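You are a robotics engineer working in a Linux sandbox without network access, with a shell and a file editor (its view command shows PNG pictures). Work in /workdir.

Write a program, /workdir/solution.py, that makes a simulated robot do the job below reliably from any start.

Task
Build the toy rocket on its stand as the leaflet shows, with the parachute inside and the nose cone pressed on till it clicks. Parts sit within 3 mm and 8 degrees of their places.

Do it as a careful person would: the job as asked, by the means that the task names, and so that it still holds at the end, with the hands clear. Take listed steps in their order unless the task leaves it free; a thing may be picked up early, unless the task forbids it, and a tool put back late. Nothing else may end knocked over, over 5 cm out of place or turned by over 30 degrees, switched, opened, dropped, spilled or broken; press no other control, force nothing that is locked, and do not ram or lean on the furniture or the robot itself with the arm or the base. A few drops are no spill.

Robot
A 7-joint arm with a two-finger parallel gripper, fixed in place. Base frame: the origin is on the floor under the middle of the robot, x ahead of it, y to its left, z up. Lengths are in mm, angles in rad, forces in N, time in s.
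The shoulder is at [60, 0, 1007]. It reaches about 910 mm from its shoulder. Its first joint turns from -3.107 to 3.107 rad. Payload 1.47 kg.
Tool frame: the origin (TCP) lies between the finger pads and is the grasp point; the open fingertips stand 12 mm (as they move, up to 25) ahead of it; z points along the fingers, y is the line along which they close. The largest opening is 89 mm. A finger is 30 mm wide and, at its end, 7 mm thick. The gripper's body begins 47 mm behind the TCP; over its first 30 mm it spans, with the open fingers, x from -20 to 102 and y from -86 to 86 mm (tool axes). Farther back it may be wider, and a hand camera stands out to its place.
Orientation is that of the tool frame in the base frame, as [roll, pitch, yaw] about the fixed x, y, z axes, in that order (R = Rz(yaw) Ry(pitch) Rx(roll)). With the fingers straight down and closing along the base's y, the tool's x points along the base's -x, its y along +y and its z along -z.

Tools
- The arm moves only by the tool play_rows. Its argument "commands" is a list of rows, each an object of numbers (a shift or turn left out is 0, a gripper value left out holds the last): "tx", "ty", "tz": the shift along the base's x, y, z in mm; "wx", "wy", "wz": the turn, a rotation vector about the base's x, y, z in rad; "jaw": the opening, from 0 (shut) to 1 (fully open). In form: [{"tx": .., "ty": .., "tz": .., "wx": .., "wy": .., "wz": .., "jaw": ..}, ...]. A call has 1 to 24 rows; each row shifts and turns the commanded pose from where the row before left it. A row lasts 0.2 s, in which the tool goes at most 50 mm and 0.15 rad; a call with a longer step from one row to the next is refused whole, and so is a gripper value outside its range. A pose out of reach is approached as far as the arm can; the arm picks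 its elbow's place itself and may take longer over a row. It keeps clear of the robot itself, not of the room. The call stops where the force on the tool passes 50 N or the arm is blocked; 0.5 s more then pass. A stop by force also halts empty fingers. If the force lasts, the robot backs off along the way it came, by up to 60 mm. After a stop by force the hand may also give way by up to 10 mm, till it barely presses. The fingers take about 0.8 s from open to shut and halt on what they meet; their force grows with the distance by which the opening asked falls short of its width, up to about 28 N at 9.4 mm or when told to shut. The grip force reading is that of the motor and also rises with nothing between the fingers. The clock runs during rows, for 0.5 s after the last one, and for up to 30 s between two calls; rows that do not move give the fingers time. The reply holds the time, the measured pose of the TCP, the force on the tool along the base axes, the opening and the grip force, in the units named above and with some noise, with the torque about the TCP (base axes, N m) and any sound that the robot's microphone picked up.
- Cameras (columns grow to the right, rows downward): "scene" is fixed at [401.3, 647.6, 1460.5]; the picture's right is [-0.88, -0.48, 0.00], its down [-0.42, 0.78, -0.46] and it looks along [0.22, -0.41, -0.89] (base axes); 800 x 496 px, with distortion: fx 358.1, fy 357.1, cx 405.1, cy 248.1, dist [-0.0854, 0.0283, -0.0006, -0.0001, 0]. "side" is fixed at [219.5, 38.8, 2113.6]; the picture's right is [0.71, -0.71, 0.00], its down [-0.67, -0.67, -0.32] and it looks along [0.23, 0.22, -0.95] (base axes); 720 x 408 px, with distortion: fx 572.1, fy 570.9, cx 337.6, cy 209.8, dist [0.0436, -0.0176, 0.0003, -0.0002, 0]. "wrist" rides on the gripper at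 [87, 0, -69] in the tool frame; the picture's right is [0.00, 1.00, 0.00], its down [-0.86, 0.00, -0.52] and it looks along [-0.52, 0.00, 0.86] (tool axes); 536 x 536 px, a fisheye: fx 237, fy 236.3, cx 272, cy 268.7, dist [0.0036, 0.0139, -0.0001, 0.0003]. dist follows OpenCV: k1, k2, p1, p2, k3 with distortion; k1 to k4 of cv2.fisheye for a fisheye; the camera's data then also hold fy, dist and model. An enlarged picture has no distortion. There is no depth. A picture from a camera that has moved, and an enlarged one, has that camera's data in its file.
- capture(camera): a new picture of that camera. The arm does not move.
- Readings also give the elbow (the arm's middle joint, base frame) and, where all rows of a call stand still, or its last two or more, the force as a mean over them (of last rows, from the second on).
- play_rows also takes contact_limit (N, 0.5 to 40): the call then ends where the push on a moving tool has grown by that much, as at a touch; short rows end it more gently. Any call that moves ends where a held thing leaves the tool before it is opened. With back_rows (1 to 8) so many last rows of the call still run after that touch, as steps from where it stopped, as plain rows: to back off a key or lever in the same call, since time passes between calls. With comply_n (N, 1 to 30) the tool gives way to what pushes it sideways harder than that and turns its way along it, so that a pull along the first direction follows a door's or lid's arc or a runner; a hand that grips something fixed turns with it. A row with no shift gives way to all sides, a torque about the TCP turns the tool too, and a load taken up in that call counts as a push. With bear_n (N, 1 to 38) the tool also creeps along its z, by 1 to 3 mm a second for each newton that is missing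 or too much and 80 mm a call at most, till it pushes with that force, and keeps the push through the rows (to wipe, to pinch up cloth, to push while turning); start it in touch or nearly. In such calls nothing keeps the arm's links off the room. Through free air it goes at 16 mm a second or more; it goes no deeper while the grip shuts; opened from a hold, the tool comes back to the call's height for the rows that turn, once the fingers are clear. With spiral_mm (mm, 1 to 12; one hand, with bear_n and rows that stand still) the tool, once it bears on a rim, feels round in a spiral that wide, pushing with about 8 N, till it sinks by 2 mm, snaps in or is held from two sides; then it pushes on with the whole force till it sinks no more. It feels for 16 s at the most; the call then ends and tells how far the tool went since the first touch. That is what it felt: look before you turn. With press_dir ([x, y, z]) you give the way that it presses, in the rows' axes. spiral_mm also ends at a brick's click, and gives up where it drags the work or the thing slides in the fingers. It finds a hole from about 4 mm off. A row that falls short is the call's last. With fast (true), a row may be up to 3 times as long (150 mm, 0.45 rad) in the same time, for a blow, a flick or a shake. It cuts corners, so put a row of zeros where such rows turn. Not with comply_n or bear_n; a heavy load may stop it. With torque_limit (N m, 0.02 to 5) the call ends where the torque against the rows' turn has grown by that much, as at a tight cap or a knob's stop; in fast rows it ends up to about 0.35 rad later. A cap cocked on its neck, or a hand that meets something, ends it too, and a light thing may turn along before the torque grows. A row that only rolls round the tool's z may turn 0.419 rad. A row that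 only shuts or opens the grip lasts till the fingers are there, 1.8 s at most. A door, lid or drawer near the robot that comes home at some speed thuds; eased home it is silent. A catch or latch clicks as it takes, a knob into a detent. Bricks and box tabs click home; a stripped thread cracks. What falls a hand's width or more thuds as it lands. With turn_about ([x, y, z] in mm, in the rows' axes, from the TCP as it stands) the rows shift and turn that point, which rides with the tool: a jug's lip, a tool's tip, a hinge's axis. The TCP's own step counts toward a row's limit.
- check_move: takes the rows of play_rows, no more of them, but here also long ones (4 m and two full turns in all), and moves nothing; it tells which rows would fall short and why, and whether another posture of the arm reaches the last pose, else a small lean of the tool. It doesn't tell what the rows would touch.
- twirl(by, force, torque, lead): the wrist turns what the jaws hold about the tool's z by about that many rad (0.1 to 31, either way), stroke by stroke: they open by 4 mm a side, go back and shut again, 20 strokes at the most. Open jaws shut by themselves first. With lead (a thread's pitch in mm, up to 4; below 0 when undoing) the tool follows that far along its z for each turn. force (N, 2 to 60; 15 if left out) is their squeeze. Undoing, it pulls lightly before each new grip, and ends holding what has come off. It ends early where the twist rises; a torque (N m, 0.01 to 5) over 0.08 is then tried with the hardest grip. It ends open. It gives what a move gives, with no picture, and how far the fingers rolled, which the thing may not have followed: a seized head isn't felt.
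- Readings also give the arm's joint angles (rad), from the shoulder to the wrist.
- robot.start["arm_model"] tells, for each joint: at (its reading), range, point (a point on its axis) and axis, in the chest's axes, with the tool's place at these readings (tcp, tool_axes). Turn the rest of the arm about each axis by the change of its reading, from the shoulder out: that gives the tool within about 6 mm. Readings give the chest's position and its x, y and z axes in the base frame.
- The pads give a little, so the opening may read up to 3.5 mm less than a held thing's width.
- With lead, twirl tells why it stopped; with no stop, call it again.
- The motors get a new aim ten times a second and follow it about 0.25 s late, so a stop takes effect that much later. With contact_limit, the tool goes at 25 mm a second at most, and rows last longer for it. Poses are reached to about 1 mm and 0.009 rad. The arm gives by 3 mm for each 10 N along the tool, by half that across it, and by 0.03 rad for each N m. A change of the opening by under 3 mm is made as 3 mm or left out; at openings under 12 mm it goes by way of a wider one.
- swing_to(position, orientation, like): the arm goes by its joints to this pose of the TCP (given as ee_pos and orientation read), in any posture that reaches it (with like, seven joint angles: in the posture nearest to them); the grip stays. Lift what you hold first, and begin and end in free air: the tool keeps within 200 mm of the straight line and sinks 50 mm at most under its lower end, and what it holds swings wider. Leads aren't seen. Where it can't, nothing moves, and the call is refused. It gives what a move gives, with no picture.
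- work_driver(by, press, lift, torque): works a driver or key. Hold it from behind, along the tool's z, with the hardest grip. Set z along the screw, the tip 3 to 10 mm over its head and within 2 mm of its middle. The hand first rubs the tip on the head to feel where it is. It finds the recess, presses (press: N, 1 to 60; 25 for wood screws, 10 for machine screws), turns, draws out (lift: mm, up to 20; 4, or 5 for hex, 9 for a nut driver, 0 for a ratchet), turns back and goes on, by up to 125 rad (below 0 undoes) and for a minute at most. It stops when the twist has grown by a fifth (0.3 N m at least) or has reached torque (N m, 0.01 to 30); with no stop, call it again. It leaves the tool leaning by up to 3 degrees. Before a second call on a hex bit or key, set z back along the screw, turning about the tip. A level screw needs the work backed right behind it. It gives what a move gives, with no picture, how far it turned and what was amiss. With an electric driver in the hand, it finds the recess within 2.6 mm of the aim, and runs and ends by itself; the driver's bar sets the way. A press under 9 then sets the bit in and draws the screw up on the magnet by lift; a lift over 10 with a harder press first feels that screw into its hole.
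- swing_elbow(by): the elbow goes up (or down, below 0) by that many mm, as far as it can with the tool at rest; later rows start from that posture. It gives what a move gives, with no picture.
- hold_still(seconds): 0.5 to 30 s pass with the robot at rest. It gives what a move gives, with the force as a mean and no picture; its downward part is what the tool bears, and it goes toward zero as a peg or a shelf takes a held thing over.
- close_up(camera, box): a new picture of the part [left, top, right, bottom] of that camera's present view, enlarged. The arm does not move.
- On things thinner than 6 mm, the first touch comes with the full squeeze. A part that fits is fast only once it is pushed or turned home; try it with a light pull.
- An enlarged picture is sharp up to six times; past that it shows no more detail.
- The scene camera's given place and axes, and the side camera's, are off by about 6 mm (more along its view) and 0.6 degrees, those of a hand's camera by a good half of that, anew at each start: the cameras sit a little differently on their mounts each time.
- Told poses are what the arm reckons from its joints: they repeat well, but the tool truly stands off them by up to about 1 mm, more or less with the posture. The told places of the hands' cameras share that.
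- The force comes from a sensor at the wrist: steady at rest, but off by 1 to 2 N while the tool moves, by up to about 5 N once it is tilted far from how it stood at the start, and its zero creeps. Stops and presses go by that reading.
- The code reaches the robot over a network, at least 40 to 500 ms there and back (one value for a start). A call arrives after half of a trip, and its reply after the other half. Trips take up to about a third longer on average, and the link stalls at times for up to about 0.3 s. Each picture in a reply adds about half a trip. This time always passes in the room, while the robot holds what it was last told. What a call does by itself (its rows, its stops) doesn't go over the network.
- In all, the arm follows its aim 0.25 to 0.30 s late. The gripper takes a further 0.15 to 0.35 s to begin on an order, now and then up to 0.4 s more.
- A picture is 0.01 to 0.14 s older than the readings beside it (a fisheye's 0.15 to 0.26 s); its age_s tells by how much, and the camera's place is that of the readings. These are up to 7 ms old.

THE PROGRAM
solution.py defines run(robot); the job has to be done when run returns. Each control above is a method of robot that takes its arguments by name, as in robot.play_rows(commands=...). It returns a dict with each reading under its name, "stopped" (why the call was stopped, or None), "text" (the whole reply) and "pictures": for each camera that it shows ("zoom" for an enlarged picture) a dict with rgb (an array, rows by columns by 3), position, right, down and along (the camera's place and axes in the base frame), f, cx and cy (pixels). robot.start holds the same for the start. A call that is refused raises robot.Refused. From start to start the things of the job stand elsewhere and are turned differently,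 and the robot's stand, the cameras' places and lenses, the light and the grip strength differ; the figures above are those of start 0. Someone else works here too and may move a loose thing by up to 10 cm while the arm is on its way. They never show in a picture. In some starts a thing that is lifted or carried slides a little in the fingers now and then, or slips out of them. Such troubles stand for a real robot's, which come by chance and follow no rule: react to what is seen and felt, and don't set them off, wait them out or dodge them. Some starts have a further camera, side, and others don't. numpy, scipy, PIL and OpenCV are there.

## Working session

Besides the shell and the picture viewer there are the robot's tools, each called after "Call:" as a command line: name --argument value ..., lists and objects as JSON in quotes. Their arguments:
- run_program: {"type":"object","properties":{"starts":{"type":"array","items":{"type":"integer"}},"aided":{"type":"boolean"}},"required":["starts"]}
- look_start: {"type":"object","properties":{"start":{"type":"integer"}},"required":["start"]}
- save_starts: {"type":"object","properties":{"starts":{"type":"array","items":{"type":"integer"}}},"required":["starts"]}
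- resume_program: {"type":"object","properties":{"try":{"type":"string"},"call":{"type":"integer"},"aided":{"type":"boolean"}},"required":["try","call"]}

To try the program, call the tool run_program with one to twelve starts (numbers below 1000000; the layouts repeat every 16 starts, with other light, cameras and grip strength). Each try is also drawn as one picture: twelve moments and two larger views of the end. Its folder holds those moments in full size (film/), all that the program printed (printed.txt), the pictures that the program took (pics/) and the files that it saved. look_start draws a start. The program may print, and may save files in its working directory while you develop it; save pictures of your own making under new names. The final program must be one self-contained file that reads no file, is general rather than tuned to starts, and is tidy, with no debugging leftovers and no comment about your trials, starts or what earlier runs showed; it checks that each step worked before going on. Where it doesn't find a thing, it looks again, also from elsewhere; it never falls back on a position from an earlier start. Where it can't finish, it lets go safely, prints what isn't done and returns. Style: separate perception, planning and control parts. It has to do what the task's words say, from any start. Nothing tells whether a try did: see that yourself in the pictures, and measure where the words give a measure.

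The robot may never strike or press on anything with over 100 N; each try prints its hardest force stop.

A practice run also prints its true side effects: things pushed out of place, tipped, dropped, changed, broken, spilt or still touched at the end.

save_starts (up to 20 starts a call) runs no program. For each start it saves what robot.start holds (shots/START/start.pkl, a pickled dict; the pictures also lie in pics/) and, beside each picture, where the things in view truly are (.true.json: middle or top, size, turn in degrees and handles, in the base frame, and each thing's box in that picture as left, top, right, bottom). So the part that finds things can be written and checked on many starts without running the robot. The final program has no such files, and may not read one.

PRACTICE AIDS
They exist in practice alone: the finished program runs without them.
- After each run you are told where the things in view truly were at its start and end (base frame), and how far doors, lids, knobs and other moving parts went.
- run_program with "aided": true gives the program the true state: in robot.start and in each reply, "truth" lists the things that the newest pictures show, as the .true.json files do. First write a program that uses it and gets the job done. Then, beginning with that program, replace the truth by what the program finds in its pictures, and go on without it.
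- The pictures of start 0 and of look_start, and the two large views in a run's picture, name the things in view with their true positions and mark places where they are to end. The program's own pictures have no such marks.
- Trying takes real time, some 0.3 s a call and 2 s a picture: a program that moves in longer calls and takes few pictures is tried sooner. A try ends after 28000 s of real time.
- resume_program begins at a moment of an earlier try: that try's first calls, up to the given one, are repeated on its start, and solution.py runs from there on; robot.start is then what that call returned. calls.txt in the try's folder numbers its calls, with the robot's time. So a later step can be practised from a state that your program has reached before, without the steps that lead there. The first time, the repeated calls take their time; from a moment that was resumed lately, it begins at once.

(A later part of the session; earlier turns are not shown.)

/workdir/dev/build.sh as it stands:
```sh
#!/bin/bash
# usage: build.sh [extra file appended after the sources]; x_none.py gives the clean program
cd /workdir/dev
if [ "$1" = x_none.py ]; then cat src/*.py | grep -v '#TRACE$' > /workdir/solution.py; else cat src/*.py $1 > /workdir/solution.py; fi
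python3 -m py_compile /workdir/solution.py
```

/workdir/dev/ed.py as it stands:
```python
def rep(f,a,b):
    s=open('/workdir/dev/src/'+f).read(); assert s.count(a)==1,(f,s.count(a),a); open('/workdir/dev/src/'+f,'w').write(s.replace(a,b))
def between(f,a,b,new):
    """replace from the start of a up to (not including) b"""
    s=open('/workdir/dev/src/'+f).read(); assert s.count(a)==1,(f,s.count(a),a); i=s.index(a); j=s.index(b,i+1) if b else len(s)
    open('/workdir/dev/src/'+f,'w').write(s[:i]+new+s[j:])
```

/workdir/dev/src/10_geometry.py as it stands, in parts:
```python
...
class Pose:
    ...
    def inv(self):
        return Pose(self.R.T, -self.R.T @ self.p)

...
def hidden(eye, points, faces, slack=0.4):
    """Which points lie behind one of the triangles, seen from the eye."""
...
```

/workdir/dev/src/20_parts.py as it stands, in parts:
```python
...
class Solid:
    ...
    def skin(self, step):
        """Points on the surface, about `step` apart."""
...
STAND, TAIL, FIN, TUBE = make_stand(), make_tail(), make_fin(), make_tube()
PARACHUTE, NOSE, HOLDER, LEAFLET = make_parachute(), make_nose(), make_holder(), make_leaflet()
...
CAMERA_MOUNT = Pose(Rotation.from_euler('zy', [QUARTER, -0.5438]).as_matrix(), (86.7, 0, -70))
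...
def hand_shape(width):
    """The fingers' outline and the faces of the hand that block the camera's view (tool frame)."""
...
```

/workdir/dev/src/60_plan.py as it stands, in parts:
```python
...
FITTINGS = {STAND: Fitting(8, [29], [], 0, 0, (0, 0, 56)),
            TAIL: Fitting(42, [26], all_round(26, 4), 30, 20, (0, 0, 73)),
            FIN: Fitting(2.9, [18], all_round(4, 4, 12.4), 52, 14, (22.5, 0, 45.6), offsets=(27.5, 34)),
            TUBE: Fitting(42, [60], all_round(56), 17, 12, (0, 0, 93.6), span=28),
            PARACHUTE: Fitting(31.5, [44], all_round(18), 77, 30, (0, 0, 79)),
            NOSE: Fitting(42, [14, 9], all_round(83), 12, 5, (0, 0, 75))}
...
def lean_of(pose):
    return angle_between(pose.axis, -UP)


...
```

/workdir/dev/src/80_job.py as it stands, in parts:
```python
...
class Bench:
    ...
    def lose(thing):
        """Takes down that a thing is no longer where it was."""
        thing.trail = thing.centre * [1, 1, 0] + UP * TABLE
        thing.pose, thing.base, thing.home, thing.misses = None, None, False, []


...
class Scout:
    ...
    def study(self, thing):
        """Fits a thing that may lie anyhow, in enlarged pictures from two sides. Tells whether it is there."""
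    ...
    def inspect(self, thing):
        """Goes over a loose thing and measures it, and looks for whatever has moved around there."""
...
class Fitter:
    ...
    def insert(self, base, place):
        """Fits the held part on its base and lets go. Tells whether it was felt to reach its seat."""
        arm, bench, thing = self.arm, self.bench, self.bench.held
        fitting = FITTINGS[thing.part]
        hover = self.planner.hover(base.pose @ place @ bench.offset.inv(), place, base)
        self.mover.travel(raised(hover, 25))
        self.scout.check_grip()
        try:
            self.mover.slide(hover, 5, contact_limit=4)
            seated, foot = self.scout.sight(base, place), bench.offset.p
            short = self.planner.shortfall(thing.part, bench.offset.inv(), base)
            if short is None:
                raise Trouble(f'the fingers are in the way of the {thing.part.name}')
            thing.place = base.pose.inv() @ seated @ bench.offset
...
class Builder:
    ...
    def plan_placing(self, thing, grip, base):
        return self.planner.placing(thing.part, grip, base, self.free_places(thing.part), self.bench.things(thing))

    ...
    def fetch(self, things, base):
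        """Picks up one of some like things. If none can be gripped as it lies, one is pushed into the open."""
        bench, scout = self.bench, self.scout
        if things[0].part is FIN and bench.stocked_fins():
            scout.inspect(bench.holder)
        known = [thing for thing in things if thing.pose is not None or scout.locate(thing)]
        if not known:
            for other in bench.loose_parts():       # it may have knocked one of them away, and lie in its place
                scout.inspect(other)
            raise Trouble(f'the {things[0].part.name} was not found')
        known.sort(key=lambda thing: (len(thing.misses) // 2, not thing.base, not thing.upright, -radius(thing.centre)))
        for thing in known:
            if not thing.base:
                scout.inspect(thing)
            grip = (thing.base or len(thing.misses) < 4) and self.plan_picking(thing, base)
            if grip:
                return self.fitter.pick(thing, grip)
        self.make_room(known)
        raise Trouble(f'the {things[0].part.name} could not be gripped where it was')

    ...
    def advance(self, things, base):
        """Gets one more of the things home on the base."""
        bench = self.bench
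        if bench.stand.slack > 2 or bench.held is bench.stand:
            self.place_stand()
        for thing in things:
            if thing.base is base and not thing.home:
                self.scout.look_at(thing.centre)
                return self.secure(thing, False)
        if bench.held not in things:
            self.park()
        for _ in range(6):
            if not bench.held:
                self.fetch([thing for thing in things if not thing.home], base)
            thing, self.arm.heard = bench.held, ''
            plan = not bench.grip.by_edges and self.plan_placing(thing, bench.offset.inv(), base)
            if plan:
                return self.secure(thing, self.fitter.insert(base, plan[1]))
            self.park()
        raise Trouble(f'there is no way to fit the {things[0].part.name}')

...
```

```bash
cd /workdir/dev && cat src/60_plan.py; cat /tmp/vis.py
```

```text
class Obstacles:
    """The table and some things on it."""

    def __init__(self, things):
        self.solids = [(solid, thing.slack) for thing in things for solid in thing.solids]
        self.centres = np.array([s.pose(s.spans.mean(1)) for s, _ in self.solids]).reshape(-1, 3)
        self.sizes = np.array([np.linalg.norm(np.ptp(s.spans, axis=1)) / 2 + slack for s, slack in self.solids])

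    def gap(self, points, enough=30.0):
        """The least distance from the points to anything, up to `enough`."""
        gap = min(enough, points[:, 2].min() - TABLE - 1.0)
        nearest = np.clip(self.centres, points.min(0), points.max(0))
        for k in np.flatnonzero(np.linalg.norm(nearest - self.centres, axis=1) < self.sizes + gap):
            solid, slack = self.solids[k]
            gap = min(gap, solid.distance(points).min() - slack)
        return gap


class Hand:
    """The hand's bulk at one opening, with what it carries (tool frame)."""

    def __init__(self, width, load=None):
        fingers, rest = hand_solids(width)
        self.fingers = np.vstack([solid.skin(6) for solid in fingers] + ([] if load is None else [load]))
        self.rest = np.vstack([solid.skin(16) for solid in rest])

    def gap(self, pose, obstacles):
        return min(obstacles.gap(pose(self.fingers)), obstacles.gap(pose(self.rest), 34) - 4)

    def height(self, pose):
        return min(pose(self.fingers)[:, 2].min(), pose(self.rest)[:, 2].min()) - TABLE


class Fitting:
    """How a part is gripped, and how it goes on its base."""

    def __init__(self, thickness, floors, places, depth, least, crown, offsets=(0,), span=0.0):
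        self.thickness = thickness      # its width between the fingers
        self.floors = floors            # heights on the part that the fingers may come down to
        self.offsets = offsets          # distances of the grip from the part's z
        self.places = places            # its seated poses in the base's frame
        self.depth = depth              # how far it slides from the first touch to its seat
        self.least = least              # how far it has to be in before it may be let go
        self.crown = np.array(crown)    # where the fingertips push it home
        self.span = span                # and how far open they are for that


def all_round(z, count=24, x=0.0):
    return [spun(Pose(None, UP * z), k * 2 * math.pi / count) @ Pose(None, (x, 0, 0)) for k in range(count)]


FITTINGS = {STAND: Fitting(8, [29], [], 0, 0, (0, 0, 56)),
            TAIL: Fitting(42, [26], all_round(26, 4), 30, 20, (0, 0, 73)),
            FIN: Fitting(2.9, [18], all_round(4, 4, 12.4), 52, 14, (22.5, 0, 45.6), offsets=(27.5, 34)),
            TUBE: Fitting(42, [60], all_round(56), 17, 12, (0, 0, 93.6), span=28),
            PARACHUTE: Fitting(31.5, [44], all_round(18), 77, 30, (0, 0, 79)),
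            NOSE: Fitting(42, [14, 9], all_round(83), 12, 5, (0, 0, 75))}
LIFTS = {FIN: 30, STAND: 8}
HEADROOM = 110.0                                # the hand crosses the table this high, over any loose part
WIDE_SPARE, NARROW_SPARE = 22.0, 9.5            # how much wider than a part the fingers come, and in tight places
RELEASE_SPARE = 10.0                            # how much wider they leave it
STANDING, LYING, ANYHOW = 'standing', 'lying', 'anyhow'     # the manners in which a part is set down

# A cost, two opposite points on a fin's edges, and leans of the tool. The first lets the fin be stood up.
LEANS = (0, -0.2, 0.2, -0.4, 0.4, -0.6, 0.6, -0.8, 0.8)
FIN_PINCHES = [(0.0, (0, 0, 17), (47.5, 0, 17), (-1.01, 1.01)),
               (0.0, (3, 0, 0), (3, 0, 51.2), LEANS), (0.4, (7, 0, 0), (7, 0, 51.2), LEANS),
               (0.6, (0, 0, 6), (47.5, 0, 6), LEANS), (0.5, (0, 0, 15), (47.5, 0, 15), LEANS),
               (1.2, (0.6, 0, 1.3), (29.4, 0, 35.1), LEANS)]
FIN_NIPS = [(43, 6), (43, 16), (34, 24), (25, 32), (16, 40), (30, 4), (16, 4)]      # spots on the rim of its plate


def lean_of(pose):
    return angle_between(pose.axis, -UP)


def raised(pose, height):
    return pose.shifted(UP * height)


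def backed(pose, distance):
    return pose.shifted(-pose.axis * distance)


class Grip:
    """A way to hold a part: the tool's pose in the part's frame before the fingers shut, and after."""

    def __init__(self, width, spare, before, shut, style, by_edges=False):
        self.width, self.opening, self.open, self.shut = width, width + spare, before, shut
        self.style = style              # grips of one style differ only by a turn that the part does not show
        self.by_edges = by_edges

    def resembles(self, other):
        return np.linalg.norm(self.open.p - other.open.p) < 8 and np.linalg.norm(self.open.R - other.open.R) < 0.25


def grips(thing):
    """All the ways to hold a thing by its sides as it stands or lies, with their costs."""
    part, fitting = thing.part, FITTINGS[thing.part]
    if part is FIN or part is STAND:
        spins = np.arange(0, 6.28, math.pi if part is FIN else QUARTER)
    elif abs(thing.pose.axis[2]) > 0.9:
        spins = np.arange(24) * math.pi / 12
    else:
        spins = bearing(thing.pose.R[2]) + np.array([0, math.pi])
    pitches = np.radians(np.arange(-42, 43, 6) if thing.upright else np.arange(-180, 180, 6))
    overlaps = [13] if thing.upright else [13, 8]
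    rolls = [0, -0.035, 0.035, -0.06, 0.06] if thing.base else [0]      # a fin has that much play in its holder
    for offset, floor, overlap, spin, pitch, roll in itertools.product(
            fitting.offsets, fitting.floors, overlaps, spins, pitches, rolls):
        height = floor + overlap * abs(math.cos(pitch)) + 16.3 * abs(math.sin(pitch))
        anchor = Pose(turn(UP * spin) @ turn([0, pitch, 0]) @ DOWNWARD, (offset, 0, height))
        shut = backed(anchor, fingertip(fitting.thickness) - overlap)
        before = shut.turned(turn([roll, 0, 0]), np.array([offset, 0, 6.0]))
        cost = 1.5 * pitch ** 2 + 0.05 * (13 - overlap) + 0.03 * (offset - fitting.offsets[0]) + 25 * abs(roll)
        cost += 2.5 * (part is FIN and not spin)        # the camera is to see the fin's bar
        if lean_of(thing.pose @ before) < 0.9:
            style = offset, floor, overlap, pitch, part.period and spin
            yield cost, Grip(fitting.thickness, WIDE_SPARE, before, shut, style)
            yield cost + 1, Grip(fitting.thickness, NARROW_SPARE, before, shut, style)


def nips(fin):
    """The ways to take a fin by just a bit of its plate, clear of the bar, with their costs."""
    width = FITTINGS[FIN].thickness
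    bar, tip = np.array([(x, 0, z) for x in (0, 5.5) for z in range(0, 53, 4)]), fingertip(width)
    pitches = np.radians(range(0, 360, 15))
    for (x, z), spin, pitch, aside in itertools.product(FIN_NIPS, (0, math.pi), pitches, (0, -9, 9)):
        tool = Pose(turn(UP * spin) @ turn([0, pitch, 0]) @ DOWNWARD, (x, 0, z)) @ Pose(None, (aside, 0, 4 - tip))
        across, _, along = tool.inv()(bar).T
        if lean_of(fin.pose @ tool) < 0.9 and not ((np.abs(across) < 16.3) & (along < tip)).any():
            yield 2 + 0.03 * abs(aside), Grip(width, NARROW_SPARE, tool, tool, (x, z, spin, pitch, aside))


def pinches(fin):
    """The ways to take a lying fin by two of its edges with the very fingertips, with their costs."""
    face = np.array([0, math.copysign(1, fin.pose.R[2, 1]), 0])
    for (cost, a, b, leans), hand, depth in itertools.product(FIN_PINCHES, (-1, 1), (4, 1.5, -0.6, -2.5)):
        a, b = np.array(a), np.array(b)
        width, across = np.linalg.norm(b - a), hand * unit(b - a)
        for lean in leans:
            axes = np.c_[np.cross(face, across), across, -face] @ turn([0, lean, 0])
            lowest = np.array([-16.3 * np.sign(lean), 0, fingertip(width)])
            for contact in ([-12.5 * np.sign(lean)] if lean else [0, -6, 6, -11.5, 11.5]):
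                contact = np.array([contact, 0, fingertip(width) - 2])
                tool = Pose(axes, (a + b) / 2 - axes @ contact)
                tool = tool.shifted(-face * (tool(lowest) @ face + depth))
                if lean_of(fin.pose @ tool) < 1.1:
                    yield (cost + 0.25 * (4 - depth) + 1.5 * (depth < -1) + 0.03 * abs(contact[0]),
                           Grip(width, NARROW_SPARE, tool, tool, (*a, hand, lean, contact[0]), True))


class Planner:
    """Chooses grips, places and routes that are in reach and touch nothing."""

    def __init__(self, kinematics):
        self.kinematics = kinematics

    def arm_gap(self, joints, obstacles):
        _, points, axes = self.kinematics.forward(joints)
        spine = [points[5] - back * axes[4] for back in range(0, 330, 55)] + [(points[5] + points[6]) / 2]
        return obstacles.gap(np.array(spine), 85) - 55

    def strain(self, poses, hand, obstacles):
        """How awkward the worst of these tool poses is; infinite if one is out of reach or collides."""
        worst = 0.0
        for pose in poses:
            gap = hand.gap(pose, obstacles)
            joints = self.kinematics.posture(pose) if gap > 0.3 else None
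            if joints is None or self.arm_gap(joints, obstacles) < 5:
                return math.inf
            worst = max(worst, 2 / (gap + 2) + self.kinematics.awkwardness(joints))
        return worst

    @staticmethod
    def shortfall(part, grip, base):
        """How far above its seat the part has to be let go, because the hand meets the base."""
        fitting = FITTINGS[part]
        hand, alone = Hand(fitting.thickness), Obstacles([Thing(base.part, Pose(None, UP * 1000), 0.0)])
        seated = raised(fitting.places[0] @ grip, 1000)
        for height in np.arange(0, fitting.depth - fitting.least + 0.1, 1.0):
            if hand.gap(raised(seated, height), alone) > 1.4:
                return height
        return None

    @staticmethod
    def hover(tool, place, base):
        """Where the tool waits over a seat, a little aside, so that the camera sees both part and base."""
        aside = unit((tool(CAMERA_MOUNT.p) - tool.p) * [1, 1, 0])
        return raised(tool, base.part.height - place.p[2] + 16).shifted(-18 * aside)

    def placing(self, part, grip, base, places, things):
        """The best of the places for a part held with this grip: (cost, place, shortfall), or None."""
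        fitting, short = FITTINGS[part], self.shortfall(part, grip, base)
        if short is None or part is not NOSE and lean_of(grip) > 0.65:
            return None
        obstacles = Obstacles([thing for thing in things
                               if thing.root is not base.root or thing.base is None and thing is not base])
        hand, best = Hand(fitting.thickness + RELEASE_SPARE), None
        options = []
        for place in places:
            stance = stance_of(base.pose @ place @ grip)
            options.append((0.15 * abs(stance[5]) + 0.5 * abs(stance[3]) + max(stance[4], 0), place))
        for cost, place in sorted(options, key=first):
            if best and cost >= best[0]:
                break
            tool = base.pose @ place @ grip
            last = raised(tool, short)
            cost += self.strain([last, raised(self.hover(tool, place, base), 25), backed(last, 45)], hand, obstacles)
            if cost < (best[0] if best else math.inf):
                best = cost, place
        return best and (best[0] + (0.8 + 0.01 * short) * (short > 0), best[1], short)

    @staticmethod
    def resting(part, grip, manner):
        """The pose in which a part held with this grip comes down on the table, over the origin."""
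        if manner is ANYHOW:        # a fin is tilted, so that it falls flat
            rest = Pose(turn([0.4 * (part is FIN), 0, 0]) @ DOWNWARD @ grip.R.T)
            return rest.shifted(UP * (TABLE - rest(part.corners)[:, 2].min()) - rest(part.centre) * [1, 1, 0])
        spins = [0] if manner is STANDING or part is FIN else np.arange(36) * math.pi / 18
        rests = part.rests[:1] if manner is STANDING else part.rests[1:]
        poses = [spun(rest, spin) for rest in rests for spin in spins]
        return raised(min(poses, key=lambda pose: lean_of(pose @ grip)), TABLE)

    def parking(self, part, grip, width, manner, sites, things):
        """The best pose on the table for a part held with this grip: (cost, pose), or None.

        If it is to lie, its top points toward the robot, from where it is easily stood up.
        """
        rest, hand, obstacles = self.resting(part, grip, manner), Hand(width + RELEASE_SPARE), Obstacles(things)
        sink = max(0, -hand.height(rest @ grip))       # the fingertips may meet the table a little before the part
        if lean_of(rest @ grip) > 0.95 or sink > {STANDING: 3, LYING: 10, ANYHOW: 30}[manner]:
            return None
        for rank, site in enumerate(sites):
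            yaws = azimuth(site) + (math.pi - bearing(rest.axis) + np.array([0, -0.3, 0.3]) if manner is LYING else
                                    np.arange(12) * math.pi / 6)
            options = []
            for yaw in yaws:
                pose = Pose.upright(*site[:2], 0, yaw) @ rest
                tool = pose @ grip
                cost = self.strain([raised(tool, sink + 4), raised(tool, 40), backed(tool, 45)], hand, obstacles)
                if manner is LYING and cost < math.inf:
                    later = Pose.upright(*site[:2], TABLE + 20, bearing(-pose.axis)) @ Pose(turn([0, -1, 0]) @ DOWNWARD)
                    cost += self.strain([backed(later, 15), backed(later, 75)], hand, obstacles)
                options.append((cost + 0.15 * abs(stance_of(tool)[5]) + 0.2 * rank, pose))
            best = min(options, key=first)
            if best[0] < math.inf:
                return best
        return None

    def picking(self, thing, things, choices, plan_placing):
        """The best of some grips on a thing, or None. `plan_placing(grip)` begins with the cost of putting it down."""
        obstacles = Obstacles([other for other in things if other is not thing])
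        itself = Obstacles([Thing(thing.part, thing.pose, 0.0)])
        aside = self.sidestep(thing, things)
        options, hands, placings, best, bound = [], {}, {}, (math.inf, None), math.inf
        for cost, grip in choices:
            tool = thing.pose @ grip.open
            cost += 3 * lean_of(tool) ** 2 + 0.1 * abs(stance_of(tool)[5]) + 2 * sum(map(grip.resembles, thing.misses))
            options.append((cost, grip))
        for cost, grip in sorted(options, key=first):
            tool = thing.pose @ grip.open
            if cost >= bound:
                break
            hand = hands[grip.opening] = hands.get(grip.opening) or Hand(grip.opening)
            if itself.gap(tool(hand.rest)) < 5:
                continue
            cost += self.strain([tool, self.approach(thing, grip), *self.lift(thing, tool, aside)], hand, obstacles)
            if cost < best[0]:
                if grip.style not in placings:
                    placings[grip.style] = (plan_placing(grip) or [math.inf])[0]
                if cost + placings[grip.style] < best[0]:
                    best, bound = (cost + placings[grip.style], grip), cost + min(placings[grip.style], 1.0)
        return best[1]

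    @staticmethod
    def approach(thing, grip):
        """The tool's pose just before the fingers come level with the thing."""
        nearest = grip.open.inv()(thing.part.skin)[:, 2].min()
        return backed(thing.pose @ grip.open, fingertip(grip.width) - nearest + (20 if grip.by_edges else 10))

    @staticmethod
    def sidestep(thing, things):
        """The level shift, mostly none, that takes a fallen thing out from under the rocket's fins."""
        skin = thing.pose(thing.part.skin)
        obstacles = Obstacles([other for other in things if other.root.part is STAND and other is not thing])

        def merit(shift):
            path = [shift / 2 + 6 * UP] + [shift + height * UP for height in range(6, 50, 6)]
            return min(obstacles.gap(skin + step, 0) for step in path) - 0.04 * np.linalg.norm(shift)
        return max([0 * UP] + [length * heading(k * math.pi / 6) for length in (25, 50) for k in range(12)], key=merit)

    @staticmethod
    def lift(thing, tool, aside):
        """The tool's poses as it takes a thing off its support; a fin leaves its holder along the pads."""
        rise = LIFTS.get(thing.part, 20) * (UP - (UP @ tool.R[:, 1]) * tool.R[:, 1])
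        return [tool.shifted(step) for step in [5 * UP, 5 * UP + aside] * bool(aside.any()) + [aside + rise]]

    def pushing(self, thing, things):
        """The tool's pose, in the seated thing's frame, with the fingertips on its crown; or None."""
        fitting, seat = FITTINGS[thing.part], thing.base.pose @ thing.place
        hand = Hand(fitting.span)
        obstacles = Obstacles([Thing(other.part, other.pose, 0.0 if other.base else other.slack)
                               for other in things if other is not thing])
        crown, best = seat(fitting.crown), (math.inf, None)
        for lean in (0, 0.15, 0.3):
            for spin in np.arange(24) * math.pi / 12:
                sideways = heading(azimuth(crown) + QUARTER)
                tool = Pose(turn(-lean * sideways) @ turn(UP * (seat.yaw + spin)) @ DOWNWARD, crown)
                tool = backed(tool, fingertip(fitting.span))
                cost = 5 * lean + 0.15 * abs(stance_of(tool)[5])
                if cost < best[0]:
                    cost += self.strain([tool, raised(tool, thing.pose.p[2] - seat.p[2] + 25)], hand, obstacles)
                    best = min(best, (cost, seat.inv() @ tool), key=first)
        return best[1]

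    @staticmethod
    def escapes(thing, others, table):
        """The level shifts by which a thing can slide to where there is more room, the best first."""
        skin, floor = thing.pose(thing.part.skin) + UP * 4, thing.floor
        obstacles, bulk = Obstacles(others), np.vstack([other.pose(other.part.skin) for other in others])
        bulk = bulk[bulk[:, 2] > floor + 4]
        easy = thing.pose.R[:, 1 if thing.part is FIN else 2]      # this way a fin topples, and a tube won't roll
        options, before = [], min(0, obstacles.gap(skin))
        for way in map(heading, np.arange(24) * math.pi / 12):
            squeeze, shifts = 0.0, []
            for length in range(10, 121, 10):
                end, squeeze = thing.centre + length * way, max(squeeze, before - obstacles.gap(skin + length * way))
                if squeeze > 5:
                    break
                room = (np.hypot(*(bulk - end)[:, :2].T) - 0.55 * np.minimum(bulk[:, 2] - floor, 130)).min()
                cost = max(0, 55 - room) + 0.25 * length + 10 * squeeze - 30 * abs(way @ easy)
                cost += max(0, abs(radius(end) - 520) - 160) + 3 * max(0, 60 - table.depth(end))
                shifts += [(cost, length * way)] * (length >= 30)
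            options += shifts[:1] + sorted(shifts[1:], key=first)[:1]
        return [shift for _, shift in sorted(options, key=first)]

    def nudging(self, thing, things, table):
        """How to push a thing that offers no grip with the shut fingers: (the tool's pose, its shift), or None."""
        others = [other for other in things if other is not thing]
        hand, obstacles, itself = Hand(0), Obstacles(others), Obstacles([Thing(thing.part, thing.pose, 0.0)])
        level = thing.floor + np.clip(0.3 * np.ptp(thing.pose(thing.part.corners)[:, 2]), 2.5, 10)
        leans = [0 * UP] + [lean * heading(k * QUARTER) for lean in (0.35, 0.7, 1.0) for k in range(4)]
        for shift in self.escapes(thing, others, table):
            way, stroke, options = unit(shift), shift + 4 * unit(shift), []
            for lean, quarters, aside in itertools.product(leans, range(4), (0, -1, 1)):
                axes = turn(UP * bearing(way)) @ turn(lean) @ turn(UP * quarters * QUARTER) @ DOWNWARD
                tips = hand.fingers @ axes.T
                tool = Pose(axes, np.r_[thing.centre[:2], level] - tips[tips[:, 2] < tips[:, 2].min() + 0.5].mean(0))
                tool = tool.shifted(np.cross(UP, way) * aside * (11 if quarters % 2 else 4))
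                starts = (tool.shifted(-gap * way) for gap in range(15, 100, 5))
                start = next((pose for pose in starts if itself.gap(raised(pose, 4)(hand.fingers), 10) > 4), None)
                if start and min(itself.gap(backed(start, 20)(hand.fingers)), itself.gap(start(hand.rest)) - 6) > 4:
                    path = [start.shifted(share * stroke) for share in (1, 0.67, 0.33, 0)] + [backed(start, 70)]
                    cost = np.linalg.norm(lean) + 0.5 * abs(aside) + 0.5 * (quarters % 2 == 0)
                    options.append((cost + self.strain(path, hand, obstacles), start, stroke))
            best = min(options, key=first, default=[math.inf])
            if best[0] < math.inf:
                return best[1:]
        return None

    @staticmethod
    def sites(near, things, table, run=0):
        """Free spots where the hand can work all round, with `run` mm of free way toward the robot; the best first."""
        points = plane_grid((-600, -700), (800, 700), 15).reshape(-1, 3)
        reach = np.hypot(*(points - SHOULDER)[:, :2].T)
        points = points[(reach > 420 + run / 4) & (reach < 620) & (table.depth(points) > 80)]
        inward = unit((SHOULDER - points) * [1, 1, 0])
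        lanes = [points + inward * back + UP * 5 for back in range(0, run + 1, 40)]
        room = np.min([thing.part.distance(thing.pose.inv()(lane)) - 45 * (thing.part is LEAFLET)
                       for thing in things for lane in lanes], axis=0)
        cost = np.linalg.norm(points - near, axis=1) + 5 * np.maximum(0, 115 - room) + 30 * np.maximum(0, 75 - room)
        cost[room < (50 if run else 75)] = math.inf
        sites = []
        while np.isfinite(cost).any() and len(sites) < 6:
            sites.append(points[np.argmin(cost)])
            cost[np.linalg.norm(points - sites[-1], axis=1) < 60] = math.inf
        return sites

    def lookout(self, point, hand, obstacles):
        """A tool pose from which the camera looks down on a point."""
        for height, back in itertools.product((150, 200, 260, 320), (95, 150, 30, 250)):
            distance = np.clip(radius(point) - back, 290, 620)
            pose = pose_of([*(SHOULDER + distance * heading(azimuth(point)))[:2], TABLE + height, 0, -0.3, 0])
            if hand.gap(pose, obstacles) > 25 and self.kinematics.posture(pose) is not None:
                return pose
        raise Trouble('there is no place to look from')

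    def waypoint(self, stance, height, inward):
        """A stance lifted to a height and drawn in, at least as far as the arm's reach asks."""
        point = np.r_[stance[:2], max(stance[2], height)]
        for pull in np.arange(inward, 250, 20):
            distance = max(radius(point) - pull, min(radius(point), 400))
            lifted = np.r_[(SHOULDER + distance * heading(azimuth(point)))[:2], point[2], stance[3:]]
            if self.kinematics.posture(pose_of(lifted)) is not None:
                break
        return lifted

    def route(self, joints, start, goal, hand, obstacles, headroom, by_joints, margin):
        """A way from the stance `start` to the tool pose `goal`: up, across and down; None if there is none.

        It is a list of stances, each with the posture to swing into, or with None for a straight move.
        Swinging across keeps the elbow up, which straight moves let wander to the side.
        """
        end = stance_of(goal)
        ends = [(pose.p, hand.gap(pose, obstacles), hand.height(pose)) for pose in (pose_of(start), goal)]

        def clear(pose, q, least):
            need = min([margin] + [gap - 1 + 0.01 * margin * np.linalg.norm(pose.p - p) for p, gap, _ in ends])
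            floor = min([headroom] + [low - 3 + 1.5 * max(0, math.hypot(*(pose.p - p)[:2]) - 30) for p, _, low in ends])
            return (hand.gap(pose, obstacles) >= max(need, least) and hand.height(pose) >= floor
                    and self.arm_gap(q, obstacles) >= 0)

        def follow(stances, swung):
            legs, q = [], joints
            for k, (a, b) in enumerate(zip(stances, stances[1:])):
                if k == swung:
                    posture = self.kinematics.posture(pose_of(b))
                    if posture is None or not all(clear(self.kinematics.forward(step)[0], step, margin + 10)
                                                  for step in np.linspace(q, posture, 30)):
                        return None
                    q = posture
                    legs.append((b, posture))
                elif np.abs(a - b).max() > 1e-6:
                    for pose in blend(a, b, 22):
                        q, miss = self.kinematics.solve(pose, q, 6)
                        if miss > 3 or not clear(pose, q, -math.inf):
                            return None
                    legs.append((b, None))
            return legs

        def ways():
            short = np.linalg.norm((end - start)[:2]) < 130 and np.linalg.norm((end - start)[3:]) < 1.2
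            if short or not by_joints:
                yield [start, end], None
            for swung, inward in itertools.product((1, None) if by_joints else (None,), (0, 120)):
                for height in np.arange(min(start[2], end[2]), TABLE + 420, 25):
                    yield [start, self.waypoint(start, height, inward), self.waypoint(end, height, inward), end], swung

        return next((legs for legs in itertools.starmap(follow, ways()) if legs is not None), None)
import glob
import numpy as np
exec(''.join(open(f).read() for f in sorted(glob.glob('/workdir/dev/src/*.py'))))
for part,bp,lying in ((FIN,TAIL,0),(TAIL,STAND,0),(TUBE,TAIL,0),(PARACHUTE,TUBE,0),(NOSE,TUBE,0),(NOSE,TUBE,1)):
    base=Thing(bp,Pose()); res={}
    t=Thing(part,Pose(None,(0,0,740))@part.rests[lying])
    for c,g in grips(t):
        if Planner.shortfall(part,g.shut,base) is None or (part is not NOSE and lean_of(g.shut)>.65): continue
        key=(g.style[0],round(g.style[4],1),round(math.degrees(g.style[3])))
        if key in res: continue
        seat=FITTINGS[part].places[0]; tool=Planner.hover(seat@g.shut,seat,base)
        faces=np.concatenate([tool(hand_shape(g.width).faces),(tool@g.shut.inv())(part.shape.faces)])
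        top=bp.skin[bp.skin[:,2]>bp.height-20]
        res[key]=1-hidden(tool(CAMERA_MOUNT.p),top,faces).mean()
    for k0 in sorted({k[:2] for k in res}):
        if part is FIN or k0[1]==0: print(part.name[:4],lying,k0,' '.join(f'{k[2]}:{v:.2f}' for k,v in sorted(res.items()) if k[:2]==k0))
```

```bash
cd /workdir/dev && cp -r src ../bak/src_028 2>/dev/null || cp -r src bak/src_028; ls ../bak bak 2>/dev/null | head -20
cat > /tmp/e.py <<'EOF'
import sys; sys.path.insert(0,'/workdir/dev')
from ed import rep
rep('60_plan.py','''    def placing(self, part, grip, base, places, things):
''','''    def blinds(self, part, grip, base):
        """Whether the hand and the part would hide most of the base's top from the camera while they wait there."""
        fitting, top = FITTINGS[part], base.part.skin[base.part.skin[:, 2] > base.part.height - 20]
        tool = self.hover(fitting.places[0] @ grip, fitting.places[0], base)
        faces = np.concatenate([hand_shape(fitting.thickness).faces, grip.inv()(part.shape.faces)])
        return hidden(CAMERA_MOUNT.p, tool.inv()(top), faces).mean() > 0.75

    def placing(self, part, grip, base, places, things):
''')
rep('60_plan.py','''        if short is None or part is not NOSE and lean_of(grip) > 0.65:
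''','''        if short is None or part is not NOSE and lean_of(grip) > 0.65 or part is FIN and self.blinds(part, grip, base):
''')
rep('80_job.py','''            scout.inspect(bench.holder)
        known =''','''            scout.inspect(bench.holder)
        for thing in things:
            if thing.base and thing.misses:         # a fin that would not be gripped may only lie across its slot
                thing.base = None
                if not scout.study(thing):
                    bench.lose(thing)
        known =''')
rep('80_job.py','''        fitting = FITTINGS[thing.part]
        hover = self.planner.hover(''','''        fitting = FITTINGS[thing.part]
        thing.misses.append(bench.grip)
        hover = self.planner.hover(''')
rep('80_job.py','''            plan = not bench.grip.by_edges and self.plan_placing(thing, bench.offset.inv(), base)
''','''            promising = not bench.grip.by_edges and len(thing.misses) < 3
            plan = promising and self.plan_placing(thing, bench.offset.inv(), base)
''')
EOF
python3 /tmp/e.py; grep -n "misses" src/*.py; grep -n "^def hidden" -A22 src/*.py
```

```text
bak:
clean_025.py
src_020
src_022
src_025
src_025b
src_027
src_028
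src/20_parts.py:233:        self.misses = []                    # the grips on it that have failed
src/60_plan.py:268:            cost += 3 * lean_of(tool) ** 2 + 0.1 * abs(stance_of(tool)[5]) + 2 * sum(map(grip.resembles, thing.misses))
src/80_job.py:51:        thing.pose, thing.base, thing.home, thing.misses = None, None, False, []
src/80_job.py:356:        thing.misses.append(grip)
src/80_job.py:373:        thing.base, thing.misses = None, []
src/80_job.py:440:        thing.misses.append(bench.grip)
src/80_job.py:558:            if thing.base and thing.misses:         # a fin that would not be gripped may only lie across its slot
src/80_job.py:567:        known.sort(key=lambda thing: (len(thing.misses) // 2, not thing.base, not thing.upright, -radius(thing.centre)))
src/80_job.py:571:            grip = (thing.base or len(thing.misses) < 4) and self.plan_picking(thing, base)
src/80_job.py:669:            promising = not bench.grip.by_edges and len(thing.misses) < 3
src/10_geometry.py:180:def hidden(eye, points, faces, slack=0.4):
src/10_geometry.py-181-    """Which points lie behind one of the triangles, seen from the eye."""
src/10_geometry.py-182-    if not len(faces) or not len(points):
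src/10_geometry.py-183-        return np.zeros(len(points), bool)
src/10_geometry.py-184-    a, b, c = (faces - eye).transpose(1, 0, 2)
src/10_geometry.py-185-    ab, bc, ca = np.cross(a, b), np.cross(b, c), np.cross(c, a)
src/10_geometry.py-186-    volume = np.einsum('ij,ij->i', ab, c)
src/10_geometry.py-187-    keep = np.abs(volume) > 1e-6
src/10_geometry.py-188-    rays = (points - eye).astype(np.float32)
src/10_geometry.py-189-    u, v, w = (rays @ (m[keep] / volume[keep, None]).T.astype(np.float32) for m in (ab, bc, ca))
src/10_geometry.py-190-    beyond = 1 + slack / np.linalg.norm(rays, axis=1, keepdims=True)
src/10_geometry.py-191-    return ((u >= 0) & (v >= 0) & (w >= 0) & (u + v + w > beyond)).any(1)
```

```bash
cd /workdir/dev && bash build.sh x_none.py && awk 'length>120' ../solution.py | wc -l && cat dryall.sh && timeout 550 bash dryall.sh 2>&1 | tail -40
```

```text
0
cd /workdir/dev
(python3 ${1:-dry.py} 0 1 2 3 4 5 6 7 > /tmp/a.txt 2>&1 &  python3 ${1:-dry.py} 8 9 10 11 12 13 14 15 > /tmp/b.txt 2>&1; wait); cat /tmp/a.txt /tmp/b.txt | cut -c1-${W:-330}
0 stan 24/24 PUTU620 tail 0/0 finb 0/0 finb 0/0 finb 0/0 finb 6/6 body 0/0 para 0/0 nose 21/78 | 163 calls 17s
1 tail 0/0 finb 0/0 finb 0/0 finb 0/0 finb 0/0 body 0/0 para 0/0 nose 15/84 | 147 calls 22s
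2 tail 6/6 finb 6/6 finb 0/0 finb 0/0 finb 0/0 body 0/0 para 0/0 nose 39/60 | 149 calls 21s
3 tail 0/0 finb 0/0 finb 0/0 finb 0/0 finb 0/0 body 0/0 para 0/0 nose 3/102 | 147 calls 15s
4 tail 6/6 finb 6/6 finb 6/6 finb 6/6 finb 6/6 body 0/0 para 0/0 nose 21/78 | 152 calls 21s
5 tail 0/0 finb 0/0 finb 6/6 finb 0/0 finb 0/0 body 0/0 para 0/0 nose 21/78 | 145 calls 12s
6 tail 0/0 finb 6/6 finb 6/6 finb 6/6 finb 6/6 body 0/0 para 0/0 nose 15/84 | 151 calls 18s
7 tail 0/0 finb 0/0 finb 0/0 finb 0/0 finb 6/6 body 0/0 para 0/0 nose 9/90 | 148 calls 15s
8 tail 0/0 finb 0/0 finb 0/0 finb 0/0 finb 6/6 body 0/0 para 0/0 nose 21/78 | 147 calls 13s
9 tail 6/6 finb 18/18 push finb 6/6 finb 6/6 finb 0/0 body 0/0 para 6/6 nose 27/72 | 159 calls 13s
10 tail 0/0 finb 3/0 finb 2/0 finb 0/0 finb 6/6 body 0/0 para 0/0 nose 33/66 | 149 calls 19s
11 tail 0/0 finb 0/0 finb 0/0 finb 0/0 finb 6/6 body 0/0 para 6/6 nose 39/60 | 144 calls 22s
12 tail 0/0 finb 0/0 finb 0/0 finb 0/0 finb 6/6 body 0/0 para 12/12 nose 9/90 | 142 calls 17s
13 tail 0/0 finb 12/12 push finb 6/6 finb 6/6 finT 0/0 body 0/0 para 0/0 nose 3/96 | 158 calls 14s
14 tail 0/0 finb 6/6 finb 0/0 finb 0/0 finb 6/6 body 0/0 para 0/0 nose 21/78 | 151 calls 17s
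15 tail 0/0 finb 18/18 push finb 6/6 finb 0/0 finb 0/0 body 0/0 para 0/0 nose 9/90 | 161 calls 12s
```

```bash
cd /workdir/dev && cp ../solution.py bak/clean_029.py && cat x_drop.py && cat x_dbg.py x_drop.py > /tmp/x.py && bash build.sh /tmp/x.py && python3 -c "import ast;ast.parse(open('/workdir/solution.py').read())"
```

```text
# ---- practice only: lets parts go in mid-air, to have fallen parts to recover
_DROPS={'fin':1,'tail section':1,'body tube':1,'parachute':1,'nose cone':1}; _STOP_AFTER=''; _done={}
_ins=Fitter.insert
def _ins2(self,base,place):
    b,arm=self.bench,self.arm; t=b.held
    if _done.get(id(t),0)<_DROPS.get(t.part.name,0):
        _done[id(t)]=_done.get(id(t),0)+1
        rng=np.random.default_rng(int(abs(arm.pose.p).sum()*10))
        arm.slide(raised(arm.aim,75+(110 if t.part in (NOSE,PARACHUTE) else 0)*rng.integers(2)),20)
        way=(base.pose.p-arm.aim.p)*[1,1,0]; share=rng.uniform(0,0.9)**1.5
        if t.part in (NOSE,PARACHUTE) and arm.aim.p[2]<TABLE+200: share=min(share,max(0,1-170/np.linalg.norm(way)))
        arm.play(blend(arm.stance,arm.stance+np.r_[way*share+UP*15,0,0,0],35),rest=0)
        arm.play([arm.aim.shifted(unit(way)*12*k) for k in range(1,5)],opening=b.grip.width+25); arm.wait(0.5)
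        b.held,t.pose=None,arm.pose@b.offset; b.lose(t); raise Trouble(f'the {t.part.name} was DROPPED')
    return _ins(self,base,place)
Fitter.insert=_ins2
_cp=Builder.complete
def _cp2(self,things,base):
    if _STOP_AFTER=='fin' and things[0].part not in (TAIL,FIN): return
    return _cp(self,things,base)
Builder.complete=_cp2
```

```bash
cd /workdir && grep -c DROPPED solution.py && grep -c "def blinds" solution.py && ls -d tries/* 2>/dev/null | tail -3; ls | head -30
```

```text
1
1
__pycache__
dev
pics
runs
shots
solution.py
start0
view
```

Call:
run_program --starts '[5,9]'

```text
start 5: the program ran to its end; ended at 2367 s after 1349 calls; force stops 0; side effects: rocket fin0 on the floor; picture: runs/029_start5/film.png
truly, at the start (base frame, mm): rocket stand middle [474.0, 331.0, 768.0], turned -142.0 degrees; tail section middle [383.0, 604.0, 776.0], turned 114.0 degrees; rocket fin middle [516.0, 25.0, 778.0], turned -25.0 degrees; rocket fin middle [542.0, 83.0, 778.0], turned -25.0 degrees; rocket fin middle [592.0, -10.0, 778.0], turned -25.0 degrees; rocket fin middle [619.0, 49.0, 778.0], turned -25.0 degrees; body tube middle [407.0, 464.0, 787.0], turned 100.0 degrees; rolled parachute middle [662.0, 252.0, 771.0], turned 134.0 degrees; nose cone middle [365.0, 262.0, 759.0], turned 131.0 degrees; fin holder middle [566.0, 37.0, 752.0], turned -25.0 degrees
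truly, at the end (base frame, mm): rocket stand middle [474.0, 331.0, 768.0], turned -142.0 degrees; tail section middle [474.0, 331.0, 802.0], turned 38.0 degrees; rocket fin middle [339.0, 121.0, 3.0], turned 89.0 degrees; rocket fin middle [446.0, 309.0, 795.0], turned -142.0 degrees; rocket fin middle [452.0, 360.0, 796.0], turned 129.0 degrees; rocket fin middle [496.0, 303.0, 795.0], turned -52.0 degrees; body tube middle [407.0, 464.0, 787.0], turned 100.0 degrees; rolled parachute middle [662.0, 252.0, 771.0], turned 134.0 degrees; nose cone middle [365.0, 262.0, 759.0], turned 131.0 degrees; leaflet middle [656.0, 481.0, 873.0], turned -47.0 degrees
Trying again: the tail section was DROPPED
Trying again: the tail section could not be gripped where it was
Trying again: the fin was DROPPED
Trying again: the fin was DROPPED
Trying again: the fin was DROPPED
Trying again: the fin was DROPPED
Trying again: the fin was not found
Trying again: the fin was not found
Trying again: the fin was not found
Trying again: the fin was not found
Trying again: the fin was not found
Trying again: the fin was not found
Trying again: the fin was not found
Trying again: the fin was not found
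Trying again: the fin was not found
Trying again: the fin was not found
Trying again: the fin was not found
Trying again: the fin was not found
Trying again: the fin was not found
Trying again: the fin was not found
Trying again: the fin was not found
Trying again: the fin was not found
Trying again: the fin was not found
Trying again: the fin was not found
Trying again: the fin was not found
Trying again: the fin was not found
Trying again: the fin was not found
Trying again: the fin was not found
Trying again: the fin was not found
Trying again: the fin was not found
Trying again: the fin was not found
Giving up: the fin was not found
Not fitted: fin, body tube, parachute, nose cone

start 9: the program ran to its end; ended at 444 s after 303 calls; force stops 0; side effects: rocket tail on the floor; picture: runs/029_start9/film.png
truly, at the start (base frame, mm): rocket stand middle [598.0, 228.0, 768.0], turned -166.0 degrees; tail section middle [311.0, 374.0, 776.0], turned 8.0 degrees; rocket fin middle [722.0, 44.0, 778.0], turned -60.0 degrees; rocket fin middle [777.0, 76.0, 778.0], turned -60.0 degrees; rocket fin middle [763.0, -29.0, 778.0], turned -60.0 degrees; rocket fin middle [819.0, 3.0, 778.0], turned -60.0 degrees; body tube middle [357.0, 438.0, 787.0], turned -126.0 degrees; rolled parachute middle [492.0, 553.0, 771.0], turned 12.0 degrees; nose cone middle [511.0, 361.0, 759.0], turned -85.0 degrees
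truly, at the end (base frame, mm): rocket stand middle [598.0, 228.0, 768.0], turned -166.0 degrees; tail section middle [346.0, 136.0, 21.0], turned 16.0 degrees; rocket fin middle [722.0, 44.0, 778.0], turned -60.0 degrees; rocket fin middle [777.0, 76.0, 778.0], turned -60.0 degrees; rocket fin middle [763.0, -29.0, 778.0], turned -60.0 degrees; rocket fin middle [819.0, 3.0, 778.0], turned -60.0 degrees; body tube middle [357.0, 438.0, 787.0], turned -126.0 degrees; rolled parachute middle [492.0, 553.0, 771.0], turned 12.0 degrees; nose cone middle [511.0, 361.0, 759.0], turned -85.0 degrees
Trying again: the tail section was DROPPED
Trying again: the tail section was not found
Trying again: the tail section was not found
Trying again: the tail section was not found
Trying again: the tail section was not found
Trying again: the tail section was not found
Trying again: the tail section was not found
Trying again: the tail section was not found
Trying again: the tail section was not found
Trying again: the tail section was not found
Trying again: the tail section was not found
Trying again: the tail section was not found
Trying again: the tail section was not found
Trying again: the tail section was not found
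Giving up: the tail section was not found
Not fitted: tail section, fin, fin, fin, fin, body tube, parachute, nose cone
```

```bash
cd /workdir && cat dev/x_dbg.py | head -70; ls runs/029_start9 | head; grep -n -i "drop\|table" runs/029_start9/trace.txt | head; grep -n "DROPPED" runs/029_start5/trace.txt
```

```text
# ---- development wrappers
import pickle as _pk, time as _time, traceback as _tb
_LOG=open('trace.txt','w'); _N=[0]; _DEPTH=[0]; _CALLS=[0]
def _t(*a): _LOG.write(' '.join(str(x) for x in a)+'\n'); _LOG.flush()
_print=print
def print(*a):
    _t('PRINT',*a)
    if str(a[0])[:1].isupper(): _print(*a)
def _r(v,n=1): return np.round(np.asarray(v,float),n).tolist()
def _overlay(tag,sightings,pose):
    s=sightings[0]; im=s.picture.rgb[:,:,::-1].copy()
    im=(255*(im/255.)**0.7).astype(np.uint8)
    _,px,_=s.edges(pose)
    for u in px: cv2.circle(im,(int(u[0]*8),int(u[1]*8)),6,(0,255,0),-1,cv2.LINE_AA,3)
    cv2.putText(im,tag,(5,18),0,0.55,(0,255,255),2)
    _N[0]+=1; cv2.imwrite(f'o{_N[0]:03d}.jpg',im); return f'o{_N[0]:03d}'
_fr=fit_resting
def fit_resting(part,pose,picture,screens,reach,rough):
    t=_time.time(); p,sh=_fr(part,pose,picture,screens,reach,rough)
    n=_overlay(f'{part.name} {sh:.2f}',[Sighting(part.shape,picture,screens)],p) if reach>2 else ''
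    if n: _pk.dump(dict(kind='rest',part=part.name,pose=(pose.R,pose.p),out=(p.R,p.p),data=picture.data,cam=(picture.pose.R,picture.pose.p),screens=list(screens),reach=reach,rough=rough),open(n+'.pkl','wb'))
    _t('  fit',n,part.name,'share %.2f'%sh,'at',_r(p.p),'yaw %.1f'%math.degrees(p.yaw),'axis',_r(p.axis,3),'moved',_r(p.p-pose.p))
    return p,sh
_fh=fit_held
def fit_held(part,offset,picture,width,down):
    p,sh=_fh(part,offset,picture,width,down)
    n=_overlay(f'held {part.name} {sh:.2f}',[Sighting(part.shape,picture,[hand_shape(width).faces])],p)
    d=p@offset.inv()
    _pk.dump(dict(kind='held',part=part.name,pose=(offset.R,offset.p),out=(p.R,p.p),data=picture.data,cam=(picture.pose.R,picture.pose.p),width=width,down=down),open(n+'.pkl','wb'))
    _t('  held',n,part.name,'share %.2f'%sh,'slid',_r(d.p,2),'turn',_r(turn_vector(d.R),3))
    return p,sh
_call=Arm.call
def _call2(self,control,**k):
    try: st=_call(self,control,**k)
    except Trouble as e: _t('REFUSED',e); raise
    r=self.reading; _CALLS[0]+=1
    o={a:b for a,b in k.items() if a not in('commands','like','position','orientation')}
    rows=k.get('commands',[]); tot=[sum(x.get(a,0) for x in rows) for a in ('tx','ty','tz')]
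    extra=[l for l in r['text'].split('\n') if ':' not in l or l.split(':')[0] not in ('t','ee_pos','orientation','ft_force','ft_torque','width','finger_force','joint angles','elbow','chest position','chest axes','mean force',"joints allow a turn about the tool's z of")]
    _t(f"#{_CALLS[0]} t{r['t']:.0f}",control[:9],len(rows),_r(tot),o or '',[x['jaw'] for x in rows if 'jaw' in x][:1] or '','->',_r(r['ee_pos']),'F',_r(self.force),'w',r['width'],'q',_r(r['joint angles'],1),'|',' '.join(extra)[:260])
    return st
Arm.call=_call2
for _n in ('whole','close'):
    def _w(f):
        def g(self,*a,**k):
            r=f(self,*a,**k); _CALLS[0]+=1; return r
        return g
    setattr(Eyes,_n,_w(getattr(Eyes,_n)))
_fht=fit_height
def fit_height(part,seat,depth,picture,screens):
    h,sh=_fht(part,seat,depth,picture,screens)
    n=_overlay(f'height {part.name} {h:.1f} {sh:.2f}',[Sighting(part.shape,picture,screens)],seat.shifted(UP*h))
    _pk.dump(dict(kind='height',part=part.name,pose=(seat.R,seat.p),out=(seat.R,seat.p+UP*h),data=picture.data,cam=(picture.pose.R,picture.pose.p),screens=list(screens),depth=depth),open(n+'.pkl','wb'))
    _t('  height',n,part.name,'%.1f share %.2f'%(h,sh)); return h,sh
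_ov=Scout.overview
def _ov2(self):
    v=_ov(self); _N[0]+=1; n=f'o{_N[0]:03d}'; cv2.imwrite(n+'.jpg',v.picture.rgb[:,:,::-1])
    _pk.dump(dict(kind='view',data=v.picture.data,cam=(v.picture.pose.R,v.picture.pose.p),open=v.open,things=[(t.part.name,t.pose.R,t.pose.p) for t in self.bench.things()],table=self.bench.table and self.bench.table.corners),open(n+'.pkl','wb'))
    _t('  view',n,*['%s %.2f/%.1f'%(t.part.name[:5],*Evidence(t.part,[v],self.bench.things(t)).score(t.pose)) for t in self.bench.things(self.bench.leaflet) if t.base is None and math.hypot(*(t.centre-v.picture.pose.p)[:2])<330]); return v
Scout.overview=_ov2
_se=Evidence.search
def _se2(self,table):
    r=_se(self,table); _t('  search',self.part.name,*['%.2f%s%s'%(s,'U' if p.axis[2]>.9 else 'L',_r(p(self.part.centre)[:2],0)) for s,p in r[:3]]); return r
Evidence.search=_se2
_sw=Arm.swing
def _sw2(self,pose,joints):
    r=_sw(self,pose,joints)
    if np.abs(self.joints-joints).max()>0.15: _t('  swing wanted',_r(joints),'got',_r(self.joints))
calls.txt
film
film.png
o001.jpg
o001.pkl
o002.jpg
o002.pkl
o003.jpg
o003.pkl
o004.jpg
49:PRINT Trying again: the tail section was DROPPED
49:PRINT Trying again: the tail section was DROPPED
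265:PRINT Trying again: the fin was DROPPED
307:PRINT Trying again: the fin was DROPPED
349:PRINT Trying again: the fin was DROPPED
390:PRINT Trying again: the fin was DROPPED
```

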